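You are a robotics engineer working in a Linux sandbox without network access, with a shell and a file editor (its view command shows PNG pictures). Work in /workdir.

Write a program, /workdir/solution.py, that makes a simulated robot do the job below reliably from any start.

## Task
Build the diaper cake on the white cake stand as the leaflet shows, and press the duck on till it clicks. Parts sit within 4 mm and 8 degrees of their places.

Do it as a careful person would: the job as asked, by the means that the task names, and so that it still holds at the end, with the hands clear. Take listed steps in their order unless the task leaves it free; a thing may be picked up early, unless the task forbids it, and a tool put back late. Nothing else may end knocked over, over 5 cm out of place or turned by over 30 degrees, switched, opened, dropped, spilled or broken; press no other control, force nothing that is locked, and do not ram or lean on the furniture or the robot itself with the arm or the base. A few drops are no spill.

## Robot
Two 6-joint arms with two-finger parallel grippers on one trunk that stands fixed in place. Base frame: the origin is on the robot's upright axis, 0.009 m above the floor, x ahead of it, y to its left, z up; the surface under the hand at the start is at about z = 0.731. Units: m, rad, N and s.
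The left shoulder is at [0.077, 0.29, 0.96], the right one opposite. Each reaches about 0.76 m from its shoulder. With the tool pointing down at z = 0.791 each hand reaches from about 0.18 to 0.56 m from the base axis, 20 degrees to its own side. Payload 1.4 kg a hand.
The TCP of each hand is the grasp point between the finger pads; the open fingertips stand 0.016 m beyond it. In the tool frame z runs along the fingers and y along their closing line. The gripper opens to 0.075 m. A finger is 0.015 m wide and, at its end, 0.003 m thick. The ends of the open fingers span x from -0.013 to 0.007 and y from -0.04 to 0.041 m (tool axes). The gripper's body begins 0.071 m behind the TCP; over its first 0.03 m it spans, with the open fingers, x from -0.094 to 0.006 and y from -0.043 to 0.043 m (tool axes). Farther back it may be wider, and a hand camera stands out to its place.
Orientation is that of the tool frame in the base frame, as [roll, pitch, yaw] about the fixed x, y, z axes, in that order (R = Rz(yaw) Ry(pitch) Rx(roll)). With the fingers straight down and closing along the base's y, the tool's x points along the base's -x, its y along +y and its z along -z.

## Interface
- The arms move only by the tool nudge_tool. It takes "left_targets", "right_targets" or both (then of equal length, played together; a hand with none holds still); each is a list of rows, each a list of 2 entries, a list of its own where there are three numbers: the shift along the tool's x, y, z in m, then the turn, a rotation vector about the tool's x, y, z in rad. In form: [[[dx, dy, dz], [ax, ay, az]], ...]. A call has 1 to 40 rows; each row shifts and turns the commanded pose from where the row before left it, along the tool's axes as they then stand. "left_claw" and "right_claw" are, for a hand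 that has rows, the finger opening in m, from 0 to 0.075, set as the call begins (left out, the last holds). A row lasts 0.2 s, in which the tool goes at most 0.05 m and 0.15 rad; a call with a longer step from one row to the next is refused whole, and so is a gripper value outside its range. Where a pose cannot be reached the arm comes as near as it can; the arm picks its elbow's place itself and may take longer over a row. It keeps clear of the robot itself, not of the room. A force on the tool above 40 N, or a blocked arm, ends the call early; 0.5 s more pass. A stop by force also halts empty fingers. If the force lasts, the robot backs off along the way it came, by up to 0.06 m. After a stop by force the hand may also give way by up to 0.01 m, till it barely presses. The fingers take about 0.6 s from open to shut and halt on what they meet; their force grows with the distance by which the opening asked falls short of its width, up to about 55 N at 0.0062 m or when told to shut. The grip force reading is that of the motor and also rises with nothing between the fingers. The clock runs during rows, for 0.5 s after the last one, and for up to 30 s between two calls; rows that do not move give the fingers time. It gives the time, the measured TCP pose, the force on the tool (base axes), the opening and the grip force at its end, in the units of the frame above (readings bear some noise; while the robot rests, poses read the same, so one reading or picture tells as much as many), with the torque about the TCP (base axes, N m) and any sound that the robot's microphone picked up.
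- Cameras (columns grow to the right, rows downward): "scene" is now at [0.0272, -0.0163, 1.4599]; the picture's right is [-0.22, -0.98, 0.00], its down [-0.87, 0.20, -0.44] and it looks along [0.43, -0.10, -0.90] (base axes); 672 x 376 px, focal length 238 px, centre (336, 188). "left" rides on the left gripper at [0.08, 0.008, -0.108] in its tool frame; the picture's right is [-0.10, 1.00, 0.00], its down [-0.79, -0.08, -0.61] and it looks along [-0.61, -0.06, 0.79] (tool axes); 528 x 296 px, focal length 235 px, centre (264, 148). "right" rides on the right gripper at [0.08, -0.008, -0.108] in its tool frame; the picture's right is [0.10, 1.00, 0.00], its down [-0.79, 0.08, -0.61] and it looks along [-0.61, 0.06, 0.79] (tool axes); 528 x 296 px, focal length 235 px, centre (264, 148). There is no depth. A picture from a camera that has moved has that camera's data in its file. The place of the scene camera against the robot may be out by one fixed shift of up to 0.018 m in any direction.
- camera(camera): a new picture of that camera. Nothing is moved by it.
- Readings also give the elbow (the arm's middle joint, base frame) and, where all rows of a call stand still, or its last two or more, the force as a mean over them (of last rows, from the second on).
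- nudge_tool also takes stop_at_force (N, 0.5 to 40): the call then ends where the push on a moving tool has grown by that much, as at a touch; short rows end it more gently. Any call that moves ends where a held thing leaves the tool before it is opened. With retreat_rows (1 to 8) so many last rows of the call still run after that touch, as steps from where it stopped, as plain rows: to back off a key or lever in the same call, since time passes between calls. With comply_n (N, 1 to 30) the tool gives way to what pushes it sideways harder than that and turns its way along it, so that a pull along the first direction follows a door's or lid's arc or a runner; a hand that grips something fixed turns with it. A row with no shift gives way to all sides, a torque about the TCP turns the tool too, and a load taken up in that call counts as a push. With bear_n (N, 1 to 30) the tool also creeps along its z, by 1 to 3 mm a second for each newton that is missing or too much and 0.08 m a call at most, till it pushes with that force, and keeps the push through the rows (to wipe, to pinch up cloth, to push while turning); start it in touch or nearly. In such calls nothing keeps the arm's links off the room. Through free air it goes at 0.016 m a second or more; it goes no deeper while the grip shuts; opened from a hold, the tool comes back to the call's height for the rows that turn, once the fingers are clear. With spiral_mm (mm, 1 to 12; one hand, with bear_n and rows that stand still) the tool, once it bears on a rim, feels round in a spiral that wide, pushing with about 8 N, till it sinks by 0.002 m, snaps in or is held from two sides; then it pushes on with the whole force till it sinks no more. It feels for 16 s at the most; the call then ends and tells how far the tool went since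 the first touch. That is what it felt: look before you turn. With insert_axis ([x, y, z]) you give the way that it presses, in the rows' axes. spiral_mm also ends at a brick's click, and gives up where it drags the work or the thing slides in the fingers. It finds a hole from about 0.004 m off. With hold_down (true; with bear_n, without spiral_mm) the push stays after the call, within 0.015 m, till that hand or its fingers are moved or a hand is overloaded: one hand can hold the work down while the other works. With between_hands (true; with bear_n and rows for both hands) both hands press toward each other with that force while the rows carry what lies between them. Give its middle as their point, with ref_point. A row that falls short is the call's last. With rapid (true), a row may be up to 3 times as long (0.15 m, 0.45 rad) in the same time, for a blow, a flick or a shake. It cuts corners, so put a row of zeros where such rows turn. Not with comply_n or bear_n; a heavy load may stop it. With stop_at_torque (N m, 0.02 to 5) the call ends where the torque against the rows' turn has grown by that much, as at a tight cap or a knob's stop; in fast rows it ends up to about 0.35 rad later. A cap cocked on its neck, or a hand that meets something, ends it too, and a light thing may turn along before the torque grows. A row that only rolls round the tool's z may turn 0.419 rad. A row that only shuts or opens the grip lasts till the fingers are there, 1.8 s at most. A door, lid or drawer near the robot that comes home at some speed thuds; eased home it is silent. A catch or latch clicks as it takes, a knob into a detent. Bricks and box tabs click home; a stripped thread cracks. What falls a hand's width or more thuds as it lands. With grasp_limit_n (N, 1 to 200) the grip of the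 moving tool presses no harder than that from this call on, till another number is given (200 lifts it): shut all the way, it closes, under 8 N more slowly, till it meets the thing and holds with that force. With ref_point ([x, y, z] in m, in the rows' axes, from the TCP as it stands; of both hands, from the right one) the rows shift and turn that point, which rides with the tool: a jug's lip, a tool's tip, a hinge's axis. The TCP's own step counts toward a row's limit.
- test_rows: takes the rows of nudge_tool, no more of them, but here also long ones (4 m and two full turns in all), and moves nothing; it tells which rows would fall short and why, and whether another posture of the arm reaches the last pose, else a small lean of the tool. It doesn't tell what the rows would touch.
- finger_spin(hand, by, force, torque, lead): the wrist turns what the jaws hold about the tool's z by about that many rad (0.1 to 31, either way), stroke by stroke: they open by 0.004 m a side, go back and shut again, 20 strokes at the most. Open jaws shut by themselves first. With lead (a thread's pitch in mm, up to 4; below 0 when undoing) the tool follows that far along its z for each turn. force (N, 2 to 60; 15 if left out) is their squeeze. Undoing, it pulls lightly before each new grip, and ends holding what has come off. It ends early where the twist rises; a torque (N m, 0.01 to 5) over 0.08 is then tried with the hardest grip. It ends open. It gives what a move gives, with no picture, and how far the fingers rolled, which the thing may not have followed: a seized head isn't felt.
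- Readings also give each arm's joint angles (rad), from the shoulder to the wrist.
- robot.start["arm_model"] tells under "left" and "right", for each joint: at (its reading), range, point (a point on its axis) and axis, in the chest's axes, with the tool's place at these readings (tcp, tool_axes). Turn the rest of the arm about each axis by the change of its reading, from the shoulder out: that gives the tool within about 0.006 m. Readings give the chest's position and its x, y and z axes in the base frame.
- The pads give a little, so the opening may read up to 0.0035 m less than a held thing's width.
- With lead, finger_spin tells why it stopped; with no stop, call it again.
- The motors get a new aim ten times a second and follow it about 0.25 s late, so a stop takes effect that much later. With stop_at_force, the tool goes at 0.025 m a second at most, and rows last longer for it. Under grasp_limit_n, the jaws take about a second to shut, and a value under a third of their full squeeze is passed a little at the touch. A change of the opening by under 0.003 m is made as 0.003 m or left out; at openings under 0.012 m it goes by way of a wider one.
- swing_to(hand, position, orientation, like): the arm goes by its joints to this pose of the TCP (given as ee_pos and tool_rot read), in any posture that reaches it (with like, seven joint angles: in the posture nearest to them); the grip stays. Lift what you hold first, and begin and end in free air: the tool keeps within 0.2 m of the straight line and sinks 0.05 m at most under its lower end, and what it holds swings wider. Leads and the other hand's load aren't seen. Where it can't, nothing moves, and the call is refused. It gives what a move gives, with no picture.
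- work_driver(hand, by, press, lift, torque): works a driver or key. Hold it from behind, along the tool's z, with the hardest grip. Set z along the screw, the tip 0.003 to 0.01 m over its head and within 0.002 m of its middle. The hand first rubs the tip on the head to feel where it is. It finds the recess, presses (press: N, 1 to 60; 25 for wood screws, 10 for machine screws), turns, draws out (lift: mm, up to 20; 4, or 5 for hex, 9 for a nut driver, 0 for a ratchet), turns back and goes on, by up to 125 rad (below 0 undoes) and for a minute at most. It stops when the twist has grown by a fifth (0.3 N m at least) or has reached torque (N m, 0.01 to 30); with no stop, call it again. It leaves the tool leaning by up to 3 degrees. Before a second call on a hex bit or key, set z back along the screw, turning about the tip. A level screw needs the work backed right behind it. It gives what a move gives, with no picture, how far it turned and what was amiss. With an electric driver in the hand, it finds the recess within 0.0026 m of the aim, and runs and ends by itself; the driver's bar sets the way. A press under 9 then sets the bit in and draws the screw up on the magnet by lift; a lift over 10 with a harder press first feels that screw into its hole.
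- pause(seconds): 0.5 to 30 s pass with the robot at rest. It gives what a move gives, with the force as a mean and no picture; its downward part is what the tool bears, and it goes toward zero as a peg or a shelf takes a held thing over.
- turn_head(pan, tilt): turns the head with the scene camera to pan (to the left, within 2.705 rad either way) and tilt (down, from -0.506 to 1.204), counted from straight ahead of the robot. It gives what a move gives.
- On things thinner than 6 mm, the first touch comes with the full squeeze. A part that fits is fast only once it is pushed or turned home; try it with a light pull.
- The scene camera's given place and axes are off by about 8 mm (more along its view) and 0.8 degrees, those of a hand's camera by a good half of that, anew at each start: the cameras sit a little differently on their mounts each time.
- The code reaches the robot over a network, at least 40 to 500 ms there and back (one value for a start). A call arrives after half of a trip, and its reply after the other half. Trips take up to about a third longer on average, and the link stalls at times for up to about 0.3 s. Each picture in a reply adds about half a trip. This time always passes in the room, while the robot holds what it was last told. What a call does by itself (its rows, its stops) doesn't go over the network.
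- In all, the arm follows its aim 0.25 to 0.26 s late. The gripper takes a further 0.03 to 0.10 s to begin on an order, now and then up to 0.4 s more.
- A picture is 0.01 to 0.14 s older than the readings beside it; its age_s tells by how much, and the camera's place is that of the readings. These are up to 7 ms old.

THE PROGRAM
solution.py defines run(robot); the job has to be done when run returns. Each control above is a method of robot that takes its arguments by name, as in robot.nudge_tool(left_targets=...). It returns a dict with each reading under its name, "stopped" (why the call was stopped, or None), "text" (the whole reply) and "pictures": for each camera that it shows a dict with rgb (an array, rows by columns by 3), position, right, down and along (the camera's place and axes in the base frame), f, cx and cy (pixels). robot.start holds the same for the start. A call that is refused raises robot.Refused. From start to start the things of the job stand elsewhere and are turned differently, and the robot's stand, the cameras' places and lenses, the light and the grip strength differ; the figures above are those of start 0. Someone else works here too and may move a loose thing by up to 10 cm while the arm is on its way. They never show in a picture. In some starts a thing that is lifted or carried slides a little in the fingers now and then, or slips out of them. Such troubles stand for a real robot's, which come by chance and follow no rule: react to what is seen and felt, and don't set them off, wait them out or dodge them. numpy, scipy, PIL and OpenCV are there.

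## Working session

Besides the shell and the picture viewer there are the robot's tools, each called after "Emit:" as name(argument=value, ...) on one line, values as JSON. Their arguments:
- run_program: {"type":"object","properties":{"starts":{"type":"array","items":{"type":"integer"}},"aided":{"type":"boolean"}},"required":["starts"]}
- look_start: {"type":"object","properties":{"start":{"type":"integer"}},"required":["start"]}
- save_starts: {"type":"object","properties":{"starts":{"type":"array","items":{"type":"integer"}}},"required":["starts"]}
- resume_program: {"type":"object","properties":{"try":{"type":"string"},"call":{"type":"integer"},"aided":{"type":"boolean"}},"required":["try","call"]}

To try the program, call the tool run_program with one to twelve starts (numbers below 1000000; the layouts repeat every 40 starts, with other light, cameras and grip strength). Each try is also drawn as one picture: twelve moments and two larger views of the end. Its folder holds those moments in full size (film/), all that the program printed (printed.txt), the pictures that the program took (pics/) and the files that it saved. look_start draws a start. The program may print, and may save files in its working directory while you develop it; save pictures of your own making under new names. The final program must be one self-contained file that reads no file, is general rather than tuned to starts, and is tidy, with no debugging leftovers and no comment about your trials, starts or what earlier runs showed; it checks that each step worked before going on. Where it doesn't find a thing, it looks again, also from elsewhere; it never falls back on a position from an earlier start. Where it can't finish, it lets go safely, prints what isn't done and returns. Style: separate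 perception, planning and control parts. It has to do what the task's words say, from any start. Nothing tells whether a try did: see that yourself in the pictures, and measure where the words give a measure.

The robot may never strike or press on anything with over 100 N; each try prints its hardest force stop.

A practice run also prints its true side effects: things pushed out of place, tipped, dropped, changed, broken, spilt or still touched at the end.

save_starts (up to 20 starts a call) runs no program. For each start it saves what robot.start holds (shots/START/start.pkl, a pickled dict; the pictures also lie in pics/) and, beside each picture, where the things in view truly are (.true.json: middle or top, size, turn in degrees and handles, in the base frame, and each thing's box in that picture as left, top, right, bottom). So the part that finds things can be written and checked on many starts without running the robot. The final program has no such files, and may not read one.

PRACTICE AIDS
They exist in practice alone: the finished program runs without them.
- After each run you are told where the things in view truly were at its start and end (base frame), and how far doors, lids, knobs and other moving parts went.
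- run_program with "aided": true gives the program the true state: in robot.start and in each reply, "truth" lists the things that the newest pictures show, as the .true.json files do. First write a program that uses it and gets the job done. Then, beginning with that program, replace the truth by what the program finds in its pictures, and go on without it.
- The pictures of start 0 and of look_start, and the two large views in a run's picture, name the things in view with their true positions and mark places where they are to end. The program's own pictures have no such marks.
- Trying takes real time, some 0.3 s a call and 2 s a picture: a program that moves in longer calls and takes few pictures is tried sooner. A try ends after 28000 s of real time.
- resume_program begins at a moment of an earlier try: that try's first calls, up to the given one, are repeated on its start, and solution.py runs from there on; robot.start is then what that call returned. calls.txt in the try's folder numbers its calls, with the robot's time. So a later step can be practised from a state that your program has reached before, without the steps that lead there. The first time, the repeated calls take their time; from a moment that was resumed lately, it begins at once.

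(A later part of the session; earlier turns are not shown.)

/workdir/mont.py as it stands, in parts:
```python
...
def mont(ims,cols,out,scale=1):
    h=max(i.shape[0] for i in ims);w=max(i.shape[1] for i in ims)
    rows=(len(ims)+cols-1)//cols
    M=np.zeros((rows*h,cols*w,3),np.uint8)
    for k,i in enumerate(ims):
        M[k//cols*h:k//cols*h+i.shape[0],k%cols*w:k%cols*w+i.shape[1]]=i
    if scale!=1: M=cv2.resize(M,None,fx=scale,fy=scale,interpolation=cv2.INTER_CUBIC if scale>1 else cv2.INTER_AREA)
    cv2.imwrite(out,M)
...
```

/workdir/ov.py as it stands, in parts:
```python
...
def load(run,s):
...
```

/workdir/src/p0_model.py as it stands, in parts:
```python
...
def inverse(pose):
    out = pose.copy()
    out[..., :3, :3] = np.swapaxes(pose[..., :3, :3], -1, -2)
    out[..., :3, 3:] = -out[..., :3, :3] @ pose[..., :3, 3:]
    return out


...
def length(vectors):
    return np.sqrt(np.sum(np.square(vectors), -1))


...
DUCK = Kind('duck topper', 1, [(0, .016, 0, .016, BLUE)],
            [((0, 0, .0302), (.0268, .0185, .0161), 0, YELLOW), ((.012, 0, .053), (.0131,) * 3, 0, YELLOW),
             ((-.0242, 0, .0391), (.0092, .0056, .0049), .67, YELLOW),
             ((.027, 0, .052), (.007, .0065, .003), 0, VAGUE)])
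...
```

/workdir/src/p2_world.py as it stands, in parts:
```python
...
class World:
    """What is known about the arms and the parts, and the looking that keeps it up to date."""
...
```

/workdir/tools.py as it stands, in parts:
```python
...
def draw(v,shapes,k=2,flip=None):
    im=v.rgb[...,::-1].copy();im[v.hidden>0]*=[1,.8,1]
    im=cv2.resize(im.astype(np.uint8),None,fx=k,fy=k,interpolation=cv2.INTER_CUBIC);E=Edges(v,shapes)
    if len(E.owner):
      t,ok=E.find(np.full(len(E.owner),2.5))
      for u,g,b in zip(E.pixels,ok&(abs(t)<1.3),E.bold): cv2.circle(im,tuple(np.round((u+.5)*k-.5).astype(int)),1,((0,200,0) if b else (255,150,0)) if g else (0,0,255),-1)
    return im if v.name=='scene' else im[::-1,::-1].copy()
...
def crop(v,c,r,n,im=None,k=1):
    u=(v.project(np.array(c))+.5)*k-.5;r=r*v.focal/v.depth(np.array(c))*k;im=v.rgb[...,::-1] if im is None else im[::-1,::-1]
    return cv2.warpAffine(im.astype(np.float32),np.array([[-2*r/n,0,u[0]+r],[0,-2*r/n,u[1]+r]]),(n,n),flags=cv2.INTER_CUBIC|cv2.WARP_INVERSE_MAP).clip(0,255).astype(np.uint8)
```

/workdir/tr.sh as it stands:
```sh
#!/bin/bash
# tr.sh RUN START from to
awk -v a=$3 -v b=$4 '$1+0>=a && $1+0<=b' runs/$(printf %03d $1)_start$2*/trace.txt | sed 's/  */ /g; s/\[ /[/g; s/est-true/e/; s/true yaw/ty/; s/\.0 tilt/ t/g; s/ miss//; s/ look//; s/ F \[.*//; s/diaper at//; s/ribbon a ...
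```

Emit:
run_program(starts=[0,1,2,3,4,5], aided=true)

```text
start 0: the program ran to its end; ended at 313 s after 156 calls; force stops 0; side effects: none; picture: runs/015_start0/film.png
truly, at the start (base frame, m): cake stand middle [0.416, -0.068, 0.836], turned -81.0 degrees; ribbon band middle [0.392, 0.151, 0.754], turned -72.0 degrees; cake tier middle [0.602, -0.319, 0.753], turned -108.0 degrees; diaper roll middle [0.563, 0.052, 0.773], turned 46.0 degrees; diaper roll middle [0.219, -0.057, 0.773], turned 58.0 degrees; diaper roll middle [0.251, 0.181, 0.773], turned 180.0 degrees; diaper roll middle [0.223, 0.286, 0.773], turned 176.0 degrees; diaper roll middle [0.22, 0.025, 0.773], turned -163.0 degrees; diaper roll middle [0.466, 0.333, 0.773], turned -98.0 degrees; diaper roll middle [0.332, 0.39, 0.773], turned -73.0 degrees; terry roll middle [0.379, -0.459, 0.773], turned -146.0 degrees; terry roll middle [0.424, -0.327, 0.773], turned 55.0 degrees; terry roll middle [0.388, -0.564, 0.773], turned -34.0 degrees; terry roll middle [0.287, -0.418, 0.773], turned 24.0 degrees; duck topper middle [0.296, -0.32, 0.747], turned -27.0 degrees; diaper cake leaflet middle [0.726, 0.135, 0.863], turned -82.0 degrees
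truly, at the end (base frame, m): cake stand middle [0.416, -0.068, 0.836], turned -81.0 degrees; ribbon band middle [0.392, 0.151, 0.754], turned -72.0 degrees; cake tier middle [0.602, -0.319, 0.753], turned -108.0 degrees; diaper roll middle [0.563, 0.052, 0.773], turned 46.0 degrees; diaper roll middle [0.219, -0.057, 0.773], turned 58.0 degrees; diaper roll middle [0.251, 0.181, 0.773], turned 180.0 degrees; diaper roll middle [0.223, 0.286, 0.773], turned 176.0 degrees; diaper roll middle [0.22, 0.025, 0.773], turned -163.0 degrees; diaper roll middle [0.466, 0.333, 0.773], turned -98.0 degrees; diaper roll middle [0.332, 0.39, 0.773], turned -73.0 degrees; terry roll middle [0.379, -0.459, 0.773], turned -146.0 degrees; terry roll middle [0.424, -0.327, 0.773], turned 55.0 degrees; terry roll middle [0.388, -0.564, 0.773], turned -34.0 degrees; terry roll middle [0.287, -0.418, 0.773], turned 24.0 degrees; duck topper middle [0.416, -0.067, 0.964], turned 109.0 degrees; diaper cake leaflet middle [0.726, 0.135, 0.863], turned -82.0 degrees
Setback: the duck topper cannot be set down as it is held
Setback: the duck has not clicked

start 1: the program ran to its end; ended at 75 s after 22 calls; force stops 0; side effects: none; picture: runs/015_start1/film.png
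truly, at the start (base frame, m): cake stand middle [0.56, -0.016, 0.842], turned -72.0 degrees; ribbon band middle [0.591, 0.233, 0.759], turned -90.0 degrees; cake tier middle [0.649, -0.324, 0.758], turned -20.0 degrees; diaper roll middle [0.445, 0.155, 0.779], turned -96.0 degrees; diaper roll middle [0.378, 0.317, 0.779], turned 145.0 degrees; diaper roll middle [0.385, -0.158, 0.779], turned 137.0 degrees; diaper roll middle [0.342, 0.113, 0.779], turned -92.0 degrees; diaper roll middle [0.513, 0.386, 0.779], turned -113.0 degrees; diaper roll middle [0.389, 0.049, 0.779], turned -21.0 degrees; diaper roll middle [0.357, 0.199, 0.779], turned -138.0 degrees; terry roll middle [0.434, -0.399, 0.779], turned -80.0 degrees; terry roll middle [0.549, -0.193, 0.779], turned 36.0 degrees; terry roll middle [0.477, -0.228, 0.779], turned 88.0 degrees; terry roll middle [0.46, -0.299, 0.779], turned -87.0 degrees; duck topper middle [0.383, -0.255, 0.753], turned 59.0 degrees
truly, at the end (base frame, m): cake stand middle [0.56, -0.016, 0.842], turned -72.0 degrees; ribbon band middle [0.591, 0.233, 0.759], turned -90.0 degrees; cake tier middle [0.649, -0.324, 0.758], turned -20.0 degrees; diaper roll middle [0.445, 0.155, 0.779], turned -96.0 degrees; diaper roll middle [0.378, 0.317, 0.779], turned 145.0 degrees; diaper roll middle [0.385, -0.158, 0.779], turned 137.0 degrees; diaper roll middle [0.342, 0.113, 0.779], turned -92.0 degrees; diaper roll middle [0.513, 0.386, 0.779], turned -113.0 degrees; diaper roll middle [0.389, 0.049, 0.779], turned -21.0 degrees; diaper roll middle [0.357, 0.199, 0.779], turned -138.0 degrees; terry roll middle [0.434, -0.399, 0.779], turned -80.0 degrees; terry roll middle [0.549, -0.193, 0.779], turned 36.0 degrees; terry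 roll middle [0.477, -0.228, 0.779], turned 88.0 degrees; terry roll middle [0.46, -0.299, 0.779], turned -87.0 degrees; duck topper middle [0.383, -0.255, 0.753], turned 59.0 degrees; wide purple spool middle [0.341, 0.615, 0.771], turned 8.0 degrees
Setback: no hand can bring the duck topper to its place
Setback: no hand can bring the duck topper to its place

start 2: the program ran to its end; ended at 175 s after 94 calls; force stops 0; side effects: cake duck is still touched; picture: runs/015_start2/film.png
truly, at the start (base frame, m): cake stand middle [0.536, -0.124, 0.838], turned -98.0 degrees; ribbon band middle [0.672, 0.167, 0.756], turned -37.0 degrees; cake tier middle [0.5, -0.376, 0.755], turned -120.0 degrees; diaper roll middle [0.519, 0.045, 0.776], turned 26.0 degrees; diaper roll middle [0.397, 0.013, 0.776], turned 48.0 degrees; diaper roll middle [0.314, -0.105, 0.776], turned -141.0 degrees; diaper roll middle [0.41, 0.13, 0.776], turned -107.0 degrees; diaper roll middle [0.535, 0.238, 0.776], turned -149.0 degrees; diaper roll middle [0.706, 0.004, 0.776], turned -58.0 degrees; diaper roll middle [0.478, 0.307, 0.776], turned -95.0 degrees; terry roll middle [0.513, -0.566, 0.776], turned -12.0 degrees; terry roll middle [0.318, -0.285, 0.776], turned 165.0 degrees; terry roll middle [0.375, -0.149, 0.776], turned 176.0 degrees; terry roll middle [0.247, -0.497, 0.776], turned -2.0 degrees; duck topper middle [0.351, -0.395, 0.75], turned 90.0 degrees; wide purple spool middle [0.56, 0.522, 0.768], turned -13.0 degrees
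truly, at the end (base frame, m): cake stand middle [0.536, -0.124, 0.838], turned -98.0 degrees; ribbon band middle [0.672, 0.167, 0.756], turned -37.0 degrees; cake tier middle [0.5, -0.376, 0.755], turned -120.0 degrees; diaper roll middle [0.519, 0.045, 0.776], turned 26.0 degrees; diaper roll middle [0.397, 0.013, 0.776], turned 48.0 degrees; diaper roll middle [0.314, -0.105, 0.776], turned -141.0 degrees; diaper roll middle [0.41, 0.13, 0.776], turned -107.0 degrees; diaper roll middle [0.535, 0.238, 0.776], turned -149.0 degrees; diaper roll middle [0.706, 0.004, 0.776], turned -58.0 degrees; diaper roll middle [0.478, 0.307, 0.776], turned -95.0 degrees; terry roll middle [0.318, -0.285, 0.776], turned 165.0 degrees; terry roll middle [0.375, -0.149, 0.776], turned 176.0 degrees; terry roll middle [0.247, -0.497, 0.776], turned -2.0 degrees; duck topper middle [0.536, -0.123, 0.997], turned 92.0 degrees; diaper cake leaflet middle [0.869, 0.011, 0.866], turned -103.0 degrees
Setback: the terry roll is no longer where it was
Setback: the duck topper does not go down into its place

start 3: the program ran to its end; ended at 73 s after 22 calls; force stops 0; side effects: none; picture: runs/015_start3/film.png
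truly, at the start (base frame, m): cake stand middle [0.466, -0.084, 0.847], turned -77.0 degrees; ribbon band middle [0.492, 0.135, 0.765], turned 94.0 degrees; cake tier middle [0.596, -0.261, 0.764], turned -88.0 degrees; diaper roll middle [0.638, -0.012, 0.785], turned 37.0 degrees; diaper roll middle [0.311, -0.049, 0.785], turned 80.0 degrees; diaper roll middle [0.345, -0.18, 0.785], turned 107.0 degrees; diaper roll middle [0.318, 0.232, 0.785], turned -12.0 degrees; diaper roll middle [0.278, 0.122, 0.785], turned -97.0 degrees; diaper roll middle [0.404, 0.267, 0.785], turned -125.0 degrees; diaper roll middle [0.224, 0.241, 0.785], turned -162.0 degrees; terry roll middle [0.648, -0.414, 0.785], turned -175.0 degrees; terry roll middle [0.414, -0.383, 0.785], turned -165.0 degrees; terry roll middle [0.445, -0.555, 0.785], turned -68.0 degrees; terry roll middle [0.466, -0.453, 0.785], turned -132.0 degrees; duck topper middle [0.561, -0.432, 0.759], turned 60.0 degrees
truly, at the end (base frame, m): cake stand middle [0.466, -0.084, 0.847], turned -77.0 degrees; ribbon band middle [0.492, 0.135, 0.765], turned 94.0 degrees; cake tier middle [0.596, -0.261, 0.764], turned -88.0 degrees; diaper roll middle [0.638, -0.012, 0.785], turned 37.0 degrees; diaper roll middle [0.311, -0.049, 0.785], turned 80.0 degrees; diaper roll middle [0.345, -0.18, 0.785], turned 107.0 degrees; diaper roll middle [0.318, 0.232, 0.785], turned -12.0 degrees; diaper roll middle [0.278, 0.122, 0.785], turned -97.0 degrees; diaper roll middle [0.404, 0.267, 0.785], turned -125.0 degrees; diaper roll middle [0.224, 0.241, 0.785], turned -162.0 degrees; terry roll middle [0.648, -0.414, 0.785], turned -175.0 degrees; terry roll middle [0.414, -0.383, 0.785], turned -165.0 degrees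; terry roll middle [0.445, -0.555, 0.785], turned -68.0 degrees; terry roll middle [0.466, -0.453, 0.785], turned -132.0 degrees; duck topper middle [0.561, -0.432, 0.759], turned 60.0 degrees; wide purple spool middle [0.219, 0.54, 0.777], turned 13.0 degrees
Setback: no hand can bring the duck topper to its place
Setback: no hand can bring the duck topper to its place

start 4: the program ran to its end; ended at 199 s after 83 calls; force stops 0; side effects: none; picture: runs/015_start4/film.png
truly, at the start (base frame, m): cake stand middle [0.59, -0.182, 0.85], turned 97.0 degrees; ribbon band middle [0.599, 0.073, 0.767], turned 134.0 degrees; cake tier middle [0.603, -0.434, 0.766], turned 2.0 degrees; diaper roll middle [0.402, -0.193, 0.787], turned -180.0 degrees; diaper roll middle [0.627, 0.24, 0.787], turned 159.0 degrees; diaper roll middle [0.367, 0.029, 0.787], turned 177.0 degrees; diaper roll middle [0.355, 0.269, 0.787], turned 168.0 degrees; diaper roll middle [0.634, 0.325, 0.787], turned -178.0 degrees; diaper roll middle [0.511, 0.256, 0.787], turned -156.0 degrees; diaper roll middle [0.334, 0.113, 0.787], turned 83.0 degrees; terry roll middle [0.492, -0.484, 0.787], turned 136.0 degrees; terry roll middle [0.358, -0.341, 0.787], turned 126.0 degrees; terry roll middle [0.44, -0.375, 0.787], turned -156.0 degrees; terry roll middle [0.401, -0.505, 0.787], turned -132.0 degrees; duck topper middle [0.601, -0.586, 0.761], turned -172.0 degrees; wide purple spool middle [0.416, 0.504, 0.779], turned 2.0 degrees
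truly, at the end (base frame, m): cake stand middle [0.59, -0.182, 0.85], turned 97.0 degrees; ribbon band middle [0.598, 0.076, 0.767], turned 135.0 degrees; cake tier middle [0.603, -0.434, 0.766], turned 2.0 degrees; diaper roll middle [0.402, -0.193, 0.787], turned -180.0 degrees; diaper roll middle [0.627, 0.24, 0.787], turned 159.0 degrees; diaper roll middle [0.367, 0.029, 0.787], turned 177.0 degrees; diaper roll middle [0.355, 0.269, 0.787], turned 168.0 degrees; diaper roll middle [0.634, 0.325, 0.787], turned -178.0 degrees; diaper roll middle [0.511, 0.256, 0.787], turned -156.0 degrees; diaper roll middle [0.334, 0.113, 0.787], turned 83.0 degrees; terry roll middle [0.492, -0.484, 0.787], turned 136.0 degrees; terry roll middle [0.358, -0.341, 0.787], turned 126.0 degrees; terry roll middle [0.44, -0.375, 0.787], turned -156.0 degrees; terry roll middle [0.401, -0.505, 0.787], turned -132.0 degrees; duck topper middle [0.656, -0.007, 0.761], turned 2.0 degrees; wide purple spool middle [0.416, 0.504, 0.779], turned 2.0 degrees
Setback: the left arm did not get there: stopped in row 11 (right hand): the held thing left the tool; the commanded pose is now the measured one
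Setback: a duck topper is not to be seen

start 5: the program ran to its end; ended at 70 s after 22 calls; force stops 0; side effects: none; picture: runs/015_start5/film.png
truly, at the start (base frame, m): cake stand middle [0.507, 0.084, 0.845], turned -84.0 degrees; ribbon band middle [0.577, 0.336, 0.763], turned 5.0 degrees; cake tier middle [0.659, -0.145, 0.762], turned 159.0 degrees; diaper roll middle [0.438, 0.248, 0.782], turned -80.0 degrees; diaper roll middle [0.358, 0.043, 0.782], turned 176.0 degrees; diaper roll middle [0.532, 0.466, 0.782], turned -163.0 degrees; diaper roll middle [0.325, 0.188, 0.782], turned -169.0 degrees; diaper roll middle [0.354, 0.321, 0.782], turned 81.0 degrees; diaper roll middle [0.316, 0.456, 0.782], turned -109.0 degrees; diaper roll middle [0.39, 0.508, 0.782], turned -26.0 degrees; terry roll middle [0.668, 0.046, 0.782], turned 24.0 degrees; terry roll middle [0.389, -0.162, 0.782], turned 39.0 degrees; terry roll middle [0.514, -0.291, 0.782], turned 51.0 degrees; terry roll middle [0.35, 0.118, 0.782], turned -25.0 degrees; duck topper middle [0.5, -0.15, 0.756], turned -62.0 degrees
truly, at the end (base frame, m): cake stand middle [0.507, 0.084, 0.845], turned -84.0 degrees; ribbon band middle [0.577, 0.336, 0.763], turned 5.0 degrees; cake tier middle [0.659, -0.145, 0.762], turned 159.0 degrees; diaper roll middle [0.438, 0.248, 0.782], turned -80.0 degrees; diaper roll middle [0.358, 0.043, 0.782], turned 176.0 degrees; diaper roll middle [0.532, 0.466, 0.782], turned -163.0 degrees; diaper roll middle [0.325, 0.188, 0.782], turned -169.0 degrees; diaper roll middle [0.354, 0.321, 0.782], turned 81.0 degrees; diaper roll middle [0.316, 0.456, 0.782], turned -109.0 degrees; diaper roll middle [0.39, 0.508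, 0.782], turned -26.0 degrees; terry roll middle [0.668, 0.046, 0.782], turned 24.0 degrees; terry roll middle [0.389, -0.162, 0.782], turned 39.0 degrees; terry roll middle [0.514, -0.291, 0.782], turned 51.0 degrees; terry roll middle [0.35, 0.118, 0.782], turned -25.0 degrees; duck topper middle [0.5, -0.15, 0.756], turned -62.0 degrees; wide purple spool middle [0.338, 0.733, 0.774], turned 6.0 degrees
Setback: no hand can bring the duck topper to its place
Setback: no hand can bring the duck topper to its place
```

```bash
cd /workdir && ./tr.sh 15 0 22 156 | grep -v "glide\|scene\|settle" | cut -c1-150; echo; ./tr.sh 15 2 22 94 | grep -v "scene" | cut -c1-150 | head -48
```

```text
24 right all 392 0.95 part 143 0.96  [-122.6 -252.5 16.9] yaw -27 tilt 105.9 e [-2.6 -0.5 0.9] ty -27 t 107
30 grip (0, 20) 0.0475 16.2
32 right all 378 0.97 part 125 0.95  [-124. -260.3 43.9] yaw -5 tilt 104.6 e [-3. -1.3 -0.1] ty -4 t 103
32 PLACE table [305. -211.4 26. ] yaw 10
32 FAILED the duck topper cannot be set down as it is held
35 PLACE table [325.1 -235.5 26. ] yaw -60
37 right all 335 0.99 part 125 1.00  [-117.3 -186.7 56.2] yaw -60 tilt 106.6 e [-2.3 0.3 0.2] ty -60 t 106
42 grip (np.float64(0.082),) 0.0749 0.0
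45 right all 372 0.97 part 144 1.00  [-122.6 -188. 16.9] yaw -60 tilt 105.9 e [-1.6 -0. 0.9] ty -60 t 107
46 PICK right duck topper [296. -252. 17.] pitch 6 q [0.3 0.5 2.2 0.5 0.1 -0.2] t=237 cpu=53
49 right all 434 0.97 part 134 0.99  [-122.6 -188.1 16.9] yaw -59 tilt 105.9 e [-1.6 -0.1 0.9] ty -60 t 107
54 grip (0, 20) 0.0512 17.2
56 right all 393 0.95 part 129 1.00  [-124.3 -190.4 43.1] yaw -47 tilt 103.8 e [-2.3 0.6 0.1] ty -46 t 106
56 PLACE table [306.2 -279.2 26. ] yaw -160
59 right all 340 0.94 part 130 1.00  [-125.9 -183.3 55.7] yaw -159 tilt 106.4 e [0.1 0.7 -0.3] ty -158 t 109
63 grip (np.float64(0.09),) 0.0749 0.0
66 right all 377 0.94 part 136 0.99  [-125.2 -184.3 16.9] yaw -158 tilt 105.9 e [-0.2 0.7 0.9] ty -159 t 107
66 PICK right duck topper [294. -249. 17.] pitch 26 q [0.7 0.6 2.4 0.4 0.4 -1.3] t=269 cpu=54
70 right all 203 0.99 part 138 1.00  [-124.9 -184.1 16.9] yaw -158 tilt 105.9 e [0.1 0.9 0.9] ty -159 t 107
76 grip (0, 20) 0.0568 16.3
78 right all 160 1.00 part 128 1.00  [-128.4 -183.8 40. ] yaw -152 tilt 106.4 e [-0.4 2.2 1. ] ty -152 t 105
78 PLACE cake [0. 0. 200.7] yaw 110
83 right all 129 0.45 part 129 0.45  [-1.8 2.9 265.9] yaw 111 tilt 0.9 e [-1.8 -2.1 -2.1] ty 112 t 1
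84 left all 328 0.97 part 52 0.92  [-0.9 3.4 266.3] yaw 111 tilt 0.8 e [-0.9 -1.6 -1.7] ty 112 t 1
86 right all 132 0.53 part 125 0.52  [0. -0.9 246.5] yaw 110 tilt 0.4 e [0. -1.9 -0.5] ty 111 t 1
87 left all 275 0.98 part 45 0.93  [0.1 -0.9 246.5] yaw 110 tilt 0.5 e [0.1 -1.9 -0.5] ty 111 t 1
97 right all 129 0.50 part 123 0.48  [0.2 -1.1 240.7] yaw 110 tilt 0.8 e [-0.8 -2.1 -0.3] ty 111 t 0
98 left all 253 0.98 part 46 0.93  [1.6 -0.4 240.8] yaw 110 tilt 0.9 e [0.6 -1.4 -0.2] ty 111 t 0
100 right all 136 0.51 part 123 0.50  [-2.6 -1. 242.4] yaw 110 tilt 0.7 e [0.4 -1. 0.4] ty 111 t 1
101 left all 266 0.98 part 46 0.93  [-2.6 -1. 242.2] yaw 110 tilt 0.8 e [0.4 -1. 0.2] ty 111 t 1
110 right all 129 0.53 part 123 0.51  [-0.9 0.2 240.7] yaw 110 tilt 0.9 e [-0.9 -1.8 -0.3] ty 111 t 1
111 left all 254 0.98 part 48 0.92  [1. 0.9 240.6] yaw 110 tilt 0.8 e [1. -1.1 -0.4] ty 111 t 1
111 FAILED the duck topper does not go down into its place
113 right all 138 0.53 part 125 0.55  [-1.4 -1.2 242.8] yaw 110 tilt 1.1 e [0.6 -1.2 -0.2] ty 111 t 0
114 left all 268 0.97 part 46 0.87  [-1.3 -1.2 242.5] yaw 110 tilt 1.2 e [0.7 -1.2 -0.5] ty 111 t 0
121 right all 131 0.59 part 125 0.58  [-0.5 -0.9 239.9] yaw 111 tilt 0.6 e [-0.5 -1.9 -0.1] ty 111 t 1
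122 left all 258 0.98 part 46 0.91  [0.8 -0.4 240.2] yaw 111 tilt 0.6 e [0.8 -1.4 0.2] ty 111 t 1
122 FAILED the duck topper does not go down into its place
124 right all 139 0.61 part 128 0.59  [1.7 0.3 245.5] yaw 110 tilt 1.1 e [0.7 -0.7 -0.5] ty 110 t 0
125 left all 267 0.96 part 47 0.83  [1.5 0.2 245.5] yaw 111 tilt 1.0 e [0.5 -0.8 -0.5] ty 110 t 0
137 right all 134 0.64 part 124 0.61  [-0.5 0.3 234.2] yaw 110 tilt 0.6 e [0.5 -0.7 0.2] ty 109 t 1
138 left all 241 0.97 part 44 0.89  [-0.2 0.5 234. ] yaw 110 tilt 0.6 e [0.8 -0.5 0. ] ty 109 t 1
139 grip (np.float64(0.09),) 0.0749 0.1
142 right all 170 0.88 part 170 0.88  [0.8 1.2 233.7] yaw 110 tilt 0.0 e [0.8 0.2 0.7] ty 109 t 0
143 left all 402 0.97 part 83 0.96  [0.4 1. 233.7] yaw 110 tilt 0.0 e [0.4 0. 0.7] ty 109 t 0
146 grip (0,) 0.0 42.2
148 right all 92 0.99 part 92 0.99  [0.3 1.1 233.8] yaw 109 tilt 0.0 e [0.3 0.1 0.8] ty 109 t 0
149 left all 347 0.95 part 69 0.96  [0.3 1.1 233.7] yaw 110 tilt 0.0 e [0.3 0.1 0.7] ty 109 t 0
153 FAILED the duck has not clicked
155 right all 77 1.00 part 77 1.00  [0.3 1.1 232.7] yaw 109 tilt 0.0 e [0.3 0.1 -0.3] ty 109 t 0
156 left all 346 0.95 part 68 0.97  [0.3 1.1 233.1] yaw 109 tilt 0.0 e [0.3 0.1 0.1] ty 109 t 0

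23 right all 448 0.96 
23 right all 0 0.00 
23 PICK right duck topper [341. -400. 17.] pitch 17 q [-0.3 0.8 1.7 0.9 0. -0.3] t=149 cpu=33
25 GONE [('terry roll', [0.38, -0.14, 0.02], [1.0, 0.37, 0.53])]
25 FAILED the terry roll is no longer where it was
27 PICK right duck topper [341. -400. 17.] pitch 17 q [-0.3 0.8 1.7 0.9 0. -0.3] t=167 cpu=34
30 right all 594 0.95 part 139 1.00  [-186.3 -273.3 16.9] yaw 91 tilt 105.9 e [-1.3 -2.3 -0.1] ty 90 t 107
31 glide [-0.4 -0.2 0.2] z 54
31 settle [-0.4 -0.2 0.2]
32 glide [-2. 0.9 -1. ] z 26
34 settle [0.3 -0.6 -0.5]
35 grip (0, 20) 0.0518 16.2
36 glide [-2.9 1. -2.8] z 55
37 right all 371 0.94 part 120 0.98  [-188.1 -271.3 42.8] yaw 100 tilt 109.4 e [-1.1 -3.3 -0.2] ty 99 t 108
37 PLACE cake [0. 0. 200.7] yaw 90
42 right all 121 0.54 part 121 0.54  [-1.1 -2.2 260.1] yaw 90 tilt 0.7 e [-0.1 -1.2 1.1] ty 93 t 1
43 left all 167 0.99 part 12 0.92  [-2. -2.1 259.4] yaw 90 tilt 0.9 e [-1. -1.1 0.4] ty 93 t 1
44 glide [-1.1 -1.7 -2. ] z 239
45 right all 124 0.56 part 112 0.55  [-0.7 -1.8 245.9] yaw 91 tilt 0.8 e [-0.7 -1.8 -0.1] ty 93 t 1
46 left all 151 0.99 part 16 1.00  [-0.6 -1.8 245.9] yaw 91 tilt 0.8 e [-0.6 -1.8 -0.1] ty 93 t 1
51 settle [0.4 0.4 0.4]
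52 glide [1.1 0.7 4. ] z 234
53 glide [0.7 0.9 4.9] z 229
54 glide [0.8 0.2 7. ] z 226
55 right all 131 0.60 part 114 0.54  [-2.8 -0. 242. ] yaw 90 tilt 1.0 e [-4.8 -1. -0. ] ty 91 t 2
56 left all 107 0.98 part 13 1.00  [-2.5 -0. 242.1] yaw 90 tilt 1.0 e [-4.5 -1. 0.1] ty 91 t 2
57 glide [-1.9 -0.5 -4.9] z 239
58 right all 131 0.60 part 114 0.55  [-1.3 0.2 242.7] yaw 90 tilt 1.4 e [-3.3 -1.8 0.7] ty 92 t 1
59 left all 123 0.99 part 15 1.00  [-1.5 0.3 242.3] yaw 90 tilt 1.5 e [-3.5 -1.7 0.3] ty 92 t 1
65 settle [-0.4 0.6 0.2]
66 glide [0.1 -0.2 0.7] z 234
67 glide [0.9 -0.1 5.6] z 229
68 right all 131 0.71 part 112 0.66  [4.1 -1.3 243.7] yaw 90 tilt 0.7 e [-0.9 -1.3 -0.3] ty 91 t 3
69 left all 101 1.00 part 14 1.00  [4.2 -1.3 243.7] yaw 90 tilt 0.7 e [-0.8 -1.3 -0.3] ty 91 t 3
69 FAILED the duck topper does not go down into its place
70 glide [-1.1 -1.3 -5.8] z 239
71 right all 128 0.65 part 111 0.62  [-1.1 -0.5 242. ] yaw 90 tilt 1.4 e [-1.1 -1.5 -0. ] ty 91 t 2
72 left all 114 0.99 part 13 1.00  [-1.2 -0.5 241.9] yaw 90 tilt 1.3 e [-1.2 -1.5 -0.1] ty 91 t 2
78 settle [-0.1 0.5 -0.5]
79 glide [-0.3 0.2 0.3] z 233
80 glide [0.3 -0.4 3.5] z 228
81 glide [0.4 0.1 6.1] z 225
82 right all 120 0.58 part 109 0.56  [0.3 0.7 241.1] yaw 90 tilt 0.6 e [-0.7 -1.3 -0.9] ty 91 t 2
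83 left all 100 1.00 part 13 1.00  [-0.2 0.9 241.2] yaw 90 tilt 0.3 e [-1.2 -1.1 -0.8] ty 91 t 2
83 FAILED the duck topper does not go down into its place
84 glide [-0.6 2. -3.4] z 238
85 right all 128 0.63 part 112 0.60  [-0. 1.8 244.4] yaw 90 tilt 0.9 e [-1. -1.2 -0.6] ty 92 t 2
86 left all 110 1.00 part 14 1.00  [-0.3 1.9 244.2] yaw 90 tilt 1.1 e [-1.3 -1.1 -0.8] ty 92 t 2
```

```bash
cd /workdir && ./tr.sh 15 0 149 155 | cut -c1-120; ./tr.sh 15 4 22 83 | grep -v "glide\|settle" | cut -c1-140 | tail -32 | head -22; python ov.py 15 0 2 1.4 86 87 148 149; cp v/a.png v/b.png; python ov.py 15 2 2 1.4 45 46; python -c "
import cv2,numpy as np
cv2.imwrite('v/a.png',np.vstack([cv2.imread('v/b.png'),cv2.imread('v/a.png')]))"
```

```text
149 left all 347 0.95 part 69 0.96  [0.3 1.1 233.7] yaw 110 tilt 0.0 e [0.3 0.1 0.7] ty 109 t 0
150 glide [0.4 -1.3 0.8] z 278
151 settle [-0.2 0.6 -0.2]
152 glide [-0.3 1.8 -0.2] z 270
153 glide [-0.4 2.8 5.9] z 260
153 FAILED the duck has not clicked
154 glide [0.9 0.3 -0.7] z 301
155 right all 77 1.00 part 77 1.00  [0.3 1.1 232.7] yaw 109 tilt 0.0 e [0.3 0.1 -0.3] ty 109 t 0
35 right all 309 0.89 part 128 0.98  [8.1 -399.9 34.2] yaw -172 tilt 106.0 e [2.1 -0.9 -0.8] ty -172 t 106
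35 PLACE table [417.3 -89.9 26. ] yaw -110
38 right all 335 0.67 part 120 0.98  [-191.5 98.3 55.4] yaw -110 tilt 106.2 e [-0.5 2.3 -1.6] ty -111 t 106
42 grip (np.float64(0.08),) 0.075 0.0
45 right all 582 0.78 part 138 0.88  [-197.8 100. 16.9] yaw -109 tilt 105.9 e [-1.8 -0. 0.9] ty -110 t 107
45 PICK right duck topper [386. -80. 17.] pitch 36 q [1. 0.7 2.1 0.2 0.7 -1.9] t=185 cpu=32
47 scene all 641 0.87 part 0 0.00  [-197.4 99.8 16.9] yaw -109 tilt 105.9 e [-1.4 -0.2 0.9] ty -110 t 107
48 right all 438 0.98 part 140 0.99  [-197.1 101.5 16.9] yaw -110 tilt 105.9 e [-1.1 1.5 0.9] ty -110 t 107
54 grip (0, 20) 0.0587 16.0
56 right all 406 0.99 part 150 1.00  [-198.8 97.1 42.5] yaw -114 tilt 107.3 e [-0.8 1.1 -0.5] ty -115 t 105
56 PLACE cake [0. 0. 200.7] yaw 100
59 !! {'stopped': 'stopped in row 11 (right hand): the held thing left the tool; the commanded pose is now the measured one', 'heard': 'thud
59 FAILED the left arm did not get there: stopped in row 11 (right hand): the held thing left the tool; the commanded pose is now the measur
61 FAILED the duck topper has slipped out of the right hand
64 scene all 0 0.00 
66 right all 461 0.99 
66 right all 0 0.00 
68 right all 489 0.96 
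68 right all 0 0.00 
71 left all 646 0.85 
71 left all 0 0.00 
73 left all 307 0.80 
```

View /workdir/v/a.png

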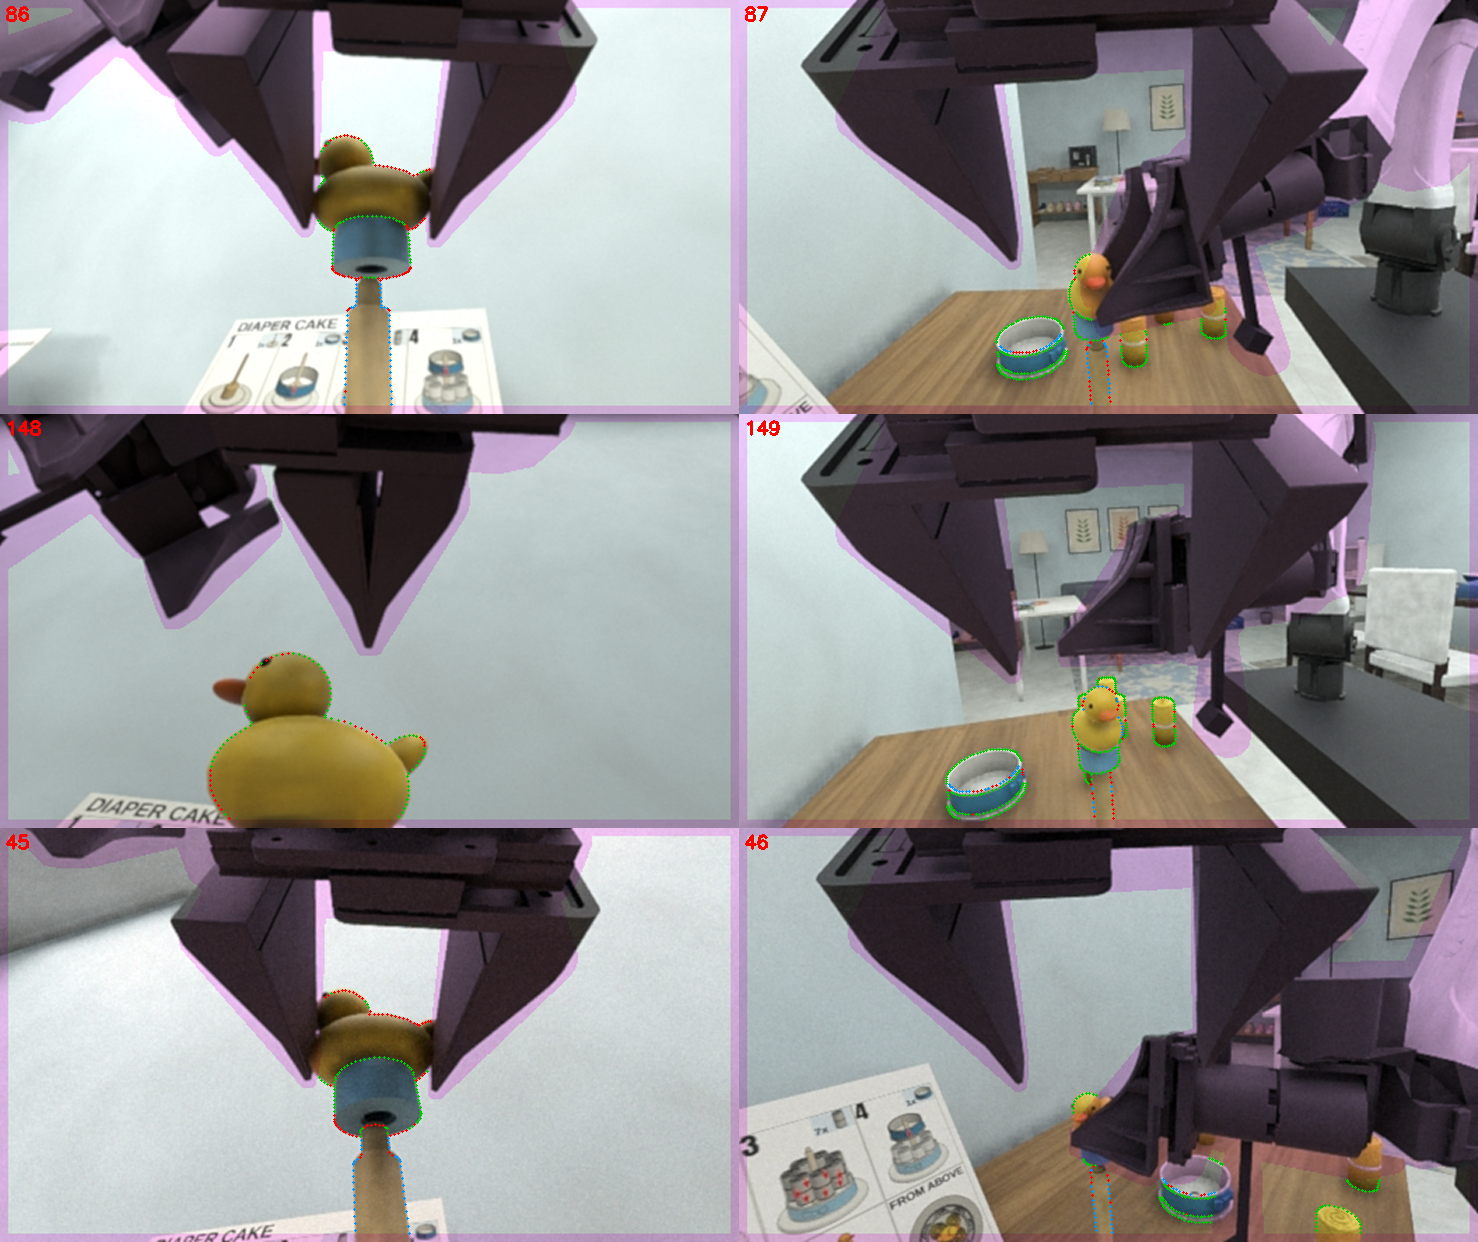

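```bash
cd /workdir && cat > t_dg.py <<'E'
from ov import *
np.set_printoptions(precision=0)
for run,s in [(14,31),(14,32),(14,38),(15,0),(15,2),(15,4)]+[tuple(map(int,a.split(','))) for a in sys.argv[1:]]:
    get,L,log=load(run,s);W=World(type('R',(),dict(start=pickle.load(open(f'shots/{s%40}/start.pkl','rb')))))
    for i,(n,kw,o) in enumerate(log):
        if kw.get('grasp_limit_n')==20:
            side='left' if 'left_claw' in kw else 'right';j=min(k for k in L if k>i+1 and L[k][0]==side)
            tool=L[j][1]@inverse(W.arms[side].mount);P=inverse(tool)@[p for k,p in L[j][3] if k=='duck topper'][0]
            sg=np.sign(P[1,0]);out=[]
            for e,d in ((0,1),(0,-1),(1,1),(2,-1),(3,1)):
                F,h,_=DUCK.eggs[e];F=P@F;nn=F[1,:3]*sg*d;pt=F[:3,3]+F[:3,:3]@(h*h*nn/length(h*nn));out.append(pt*[1,sg,1]*1e3)
            c=(out[0][1]+out[1][1])/2
            print(run,s,f"gap {o[side+'_finger_gap']*1e3:.1f}/{log[j-2][2][side+'_finger_gap']*1e3:.1f}",*[f'{a}{b}' for a,b in zip(('chest','rump','head','tail','beak'),out)])
E
python t_dg.py | sed 's/\. / /g; s/\.\]/]/g; s/  */ /g'
```

```text
14 31 gap 49.9/49.9 chest[-5 24 7] rump[ -8 -30 6] head[-28 24 7] tail[-22 -34 6] beak[-25 33 7]
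14 32 gap 51.8/51.8 chest[-3 27 13] rump[ -7 -26 13] head[-26 28 14] tail[-21 -30 14] beak[-23 37 14]
14 38 gap 51.8/51.8 chest[-6 29 3] rump[-10 -24 4] head[-29 30 8] tail[-24 -28 6] beak[-25 39 8]
15 0 gap 47.5/47.5 chest[-5 25 5] rump[ 6 -26 11] head[10 31 23] tail[ 17 -26 21] beak[ 2 39 19]
15 0 gap 51.2/51.2 chest[-8 26 3] rump[ -1 -27 5] head[14 29 11] tail[ 13 -29 10] beak[ 9 38 9]
15 0 gap 56.8/52.1 chest[-10 27 9] rump[-13 -26 6] head[-33 28 4] tail[-26 -30 2] beak[-30 36 6]
15 2 gap 51.8/51.8 chest[ 2 26 9] rump[ -3 -27 8] head[-21 28 11] tail[-17 -30 9] beak[-16 36 11]
15 4 gap 66.4/66.4 chest[-11 15 11] rump[-16 -18 12] head[ 1 -9 8] tail[-31 -19 33] beak[ 14 -17 -1]
15 4 gap 58.7/58.7 chest[-11 32 12] rump[ -8 -22 14] head[-32 28 5] tail[-19 -28 10] beak[-32 37 5]
```

```bash
cd /workdir && cat > zz.py <<'E'
"""zz.py RUN START idx,x,y,z,r ...: crops round world points, with overlay"""
from ov import *
ims=[]
for a in sys.argv[1:]:
    run,s,i,x,y,z,r=map(float,a.split(','));get,L,log=load(run,int(s));v,sh,T=get(int(i))
    for im,k in ((None,1),(draw(v,sh,4),4)):
        if im is not None and v.name=='scene': im=im[::-1,::-1]
        c=crop(v,(x,y,z),r,300,im,k);ims.append(c[::-1,::-1].copy() if v.name=='scene' else c)
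mont.mont(ims,4,'v/a.png')
E
python zz.py 15,2,25,.38,-.14,.03,.1 15,2,23,.38,-.14,.03,.1 15,4,64,.656,0,.02,.12 15,4,71,.656,0,.02,.12
```

```text
(no output)
```

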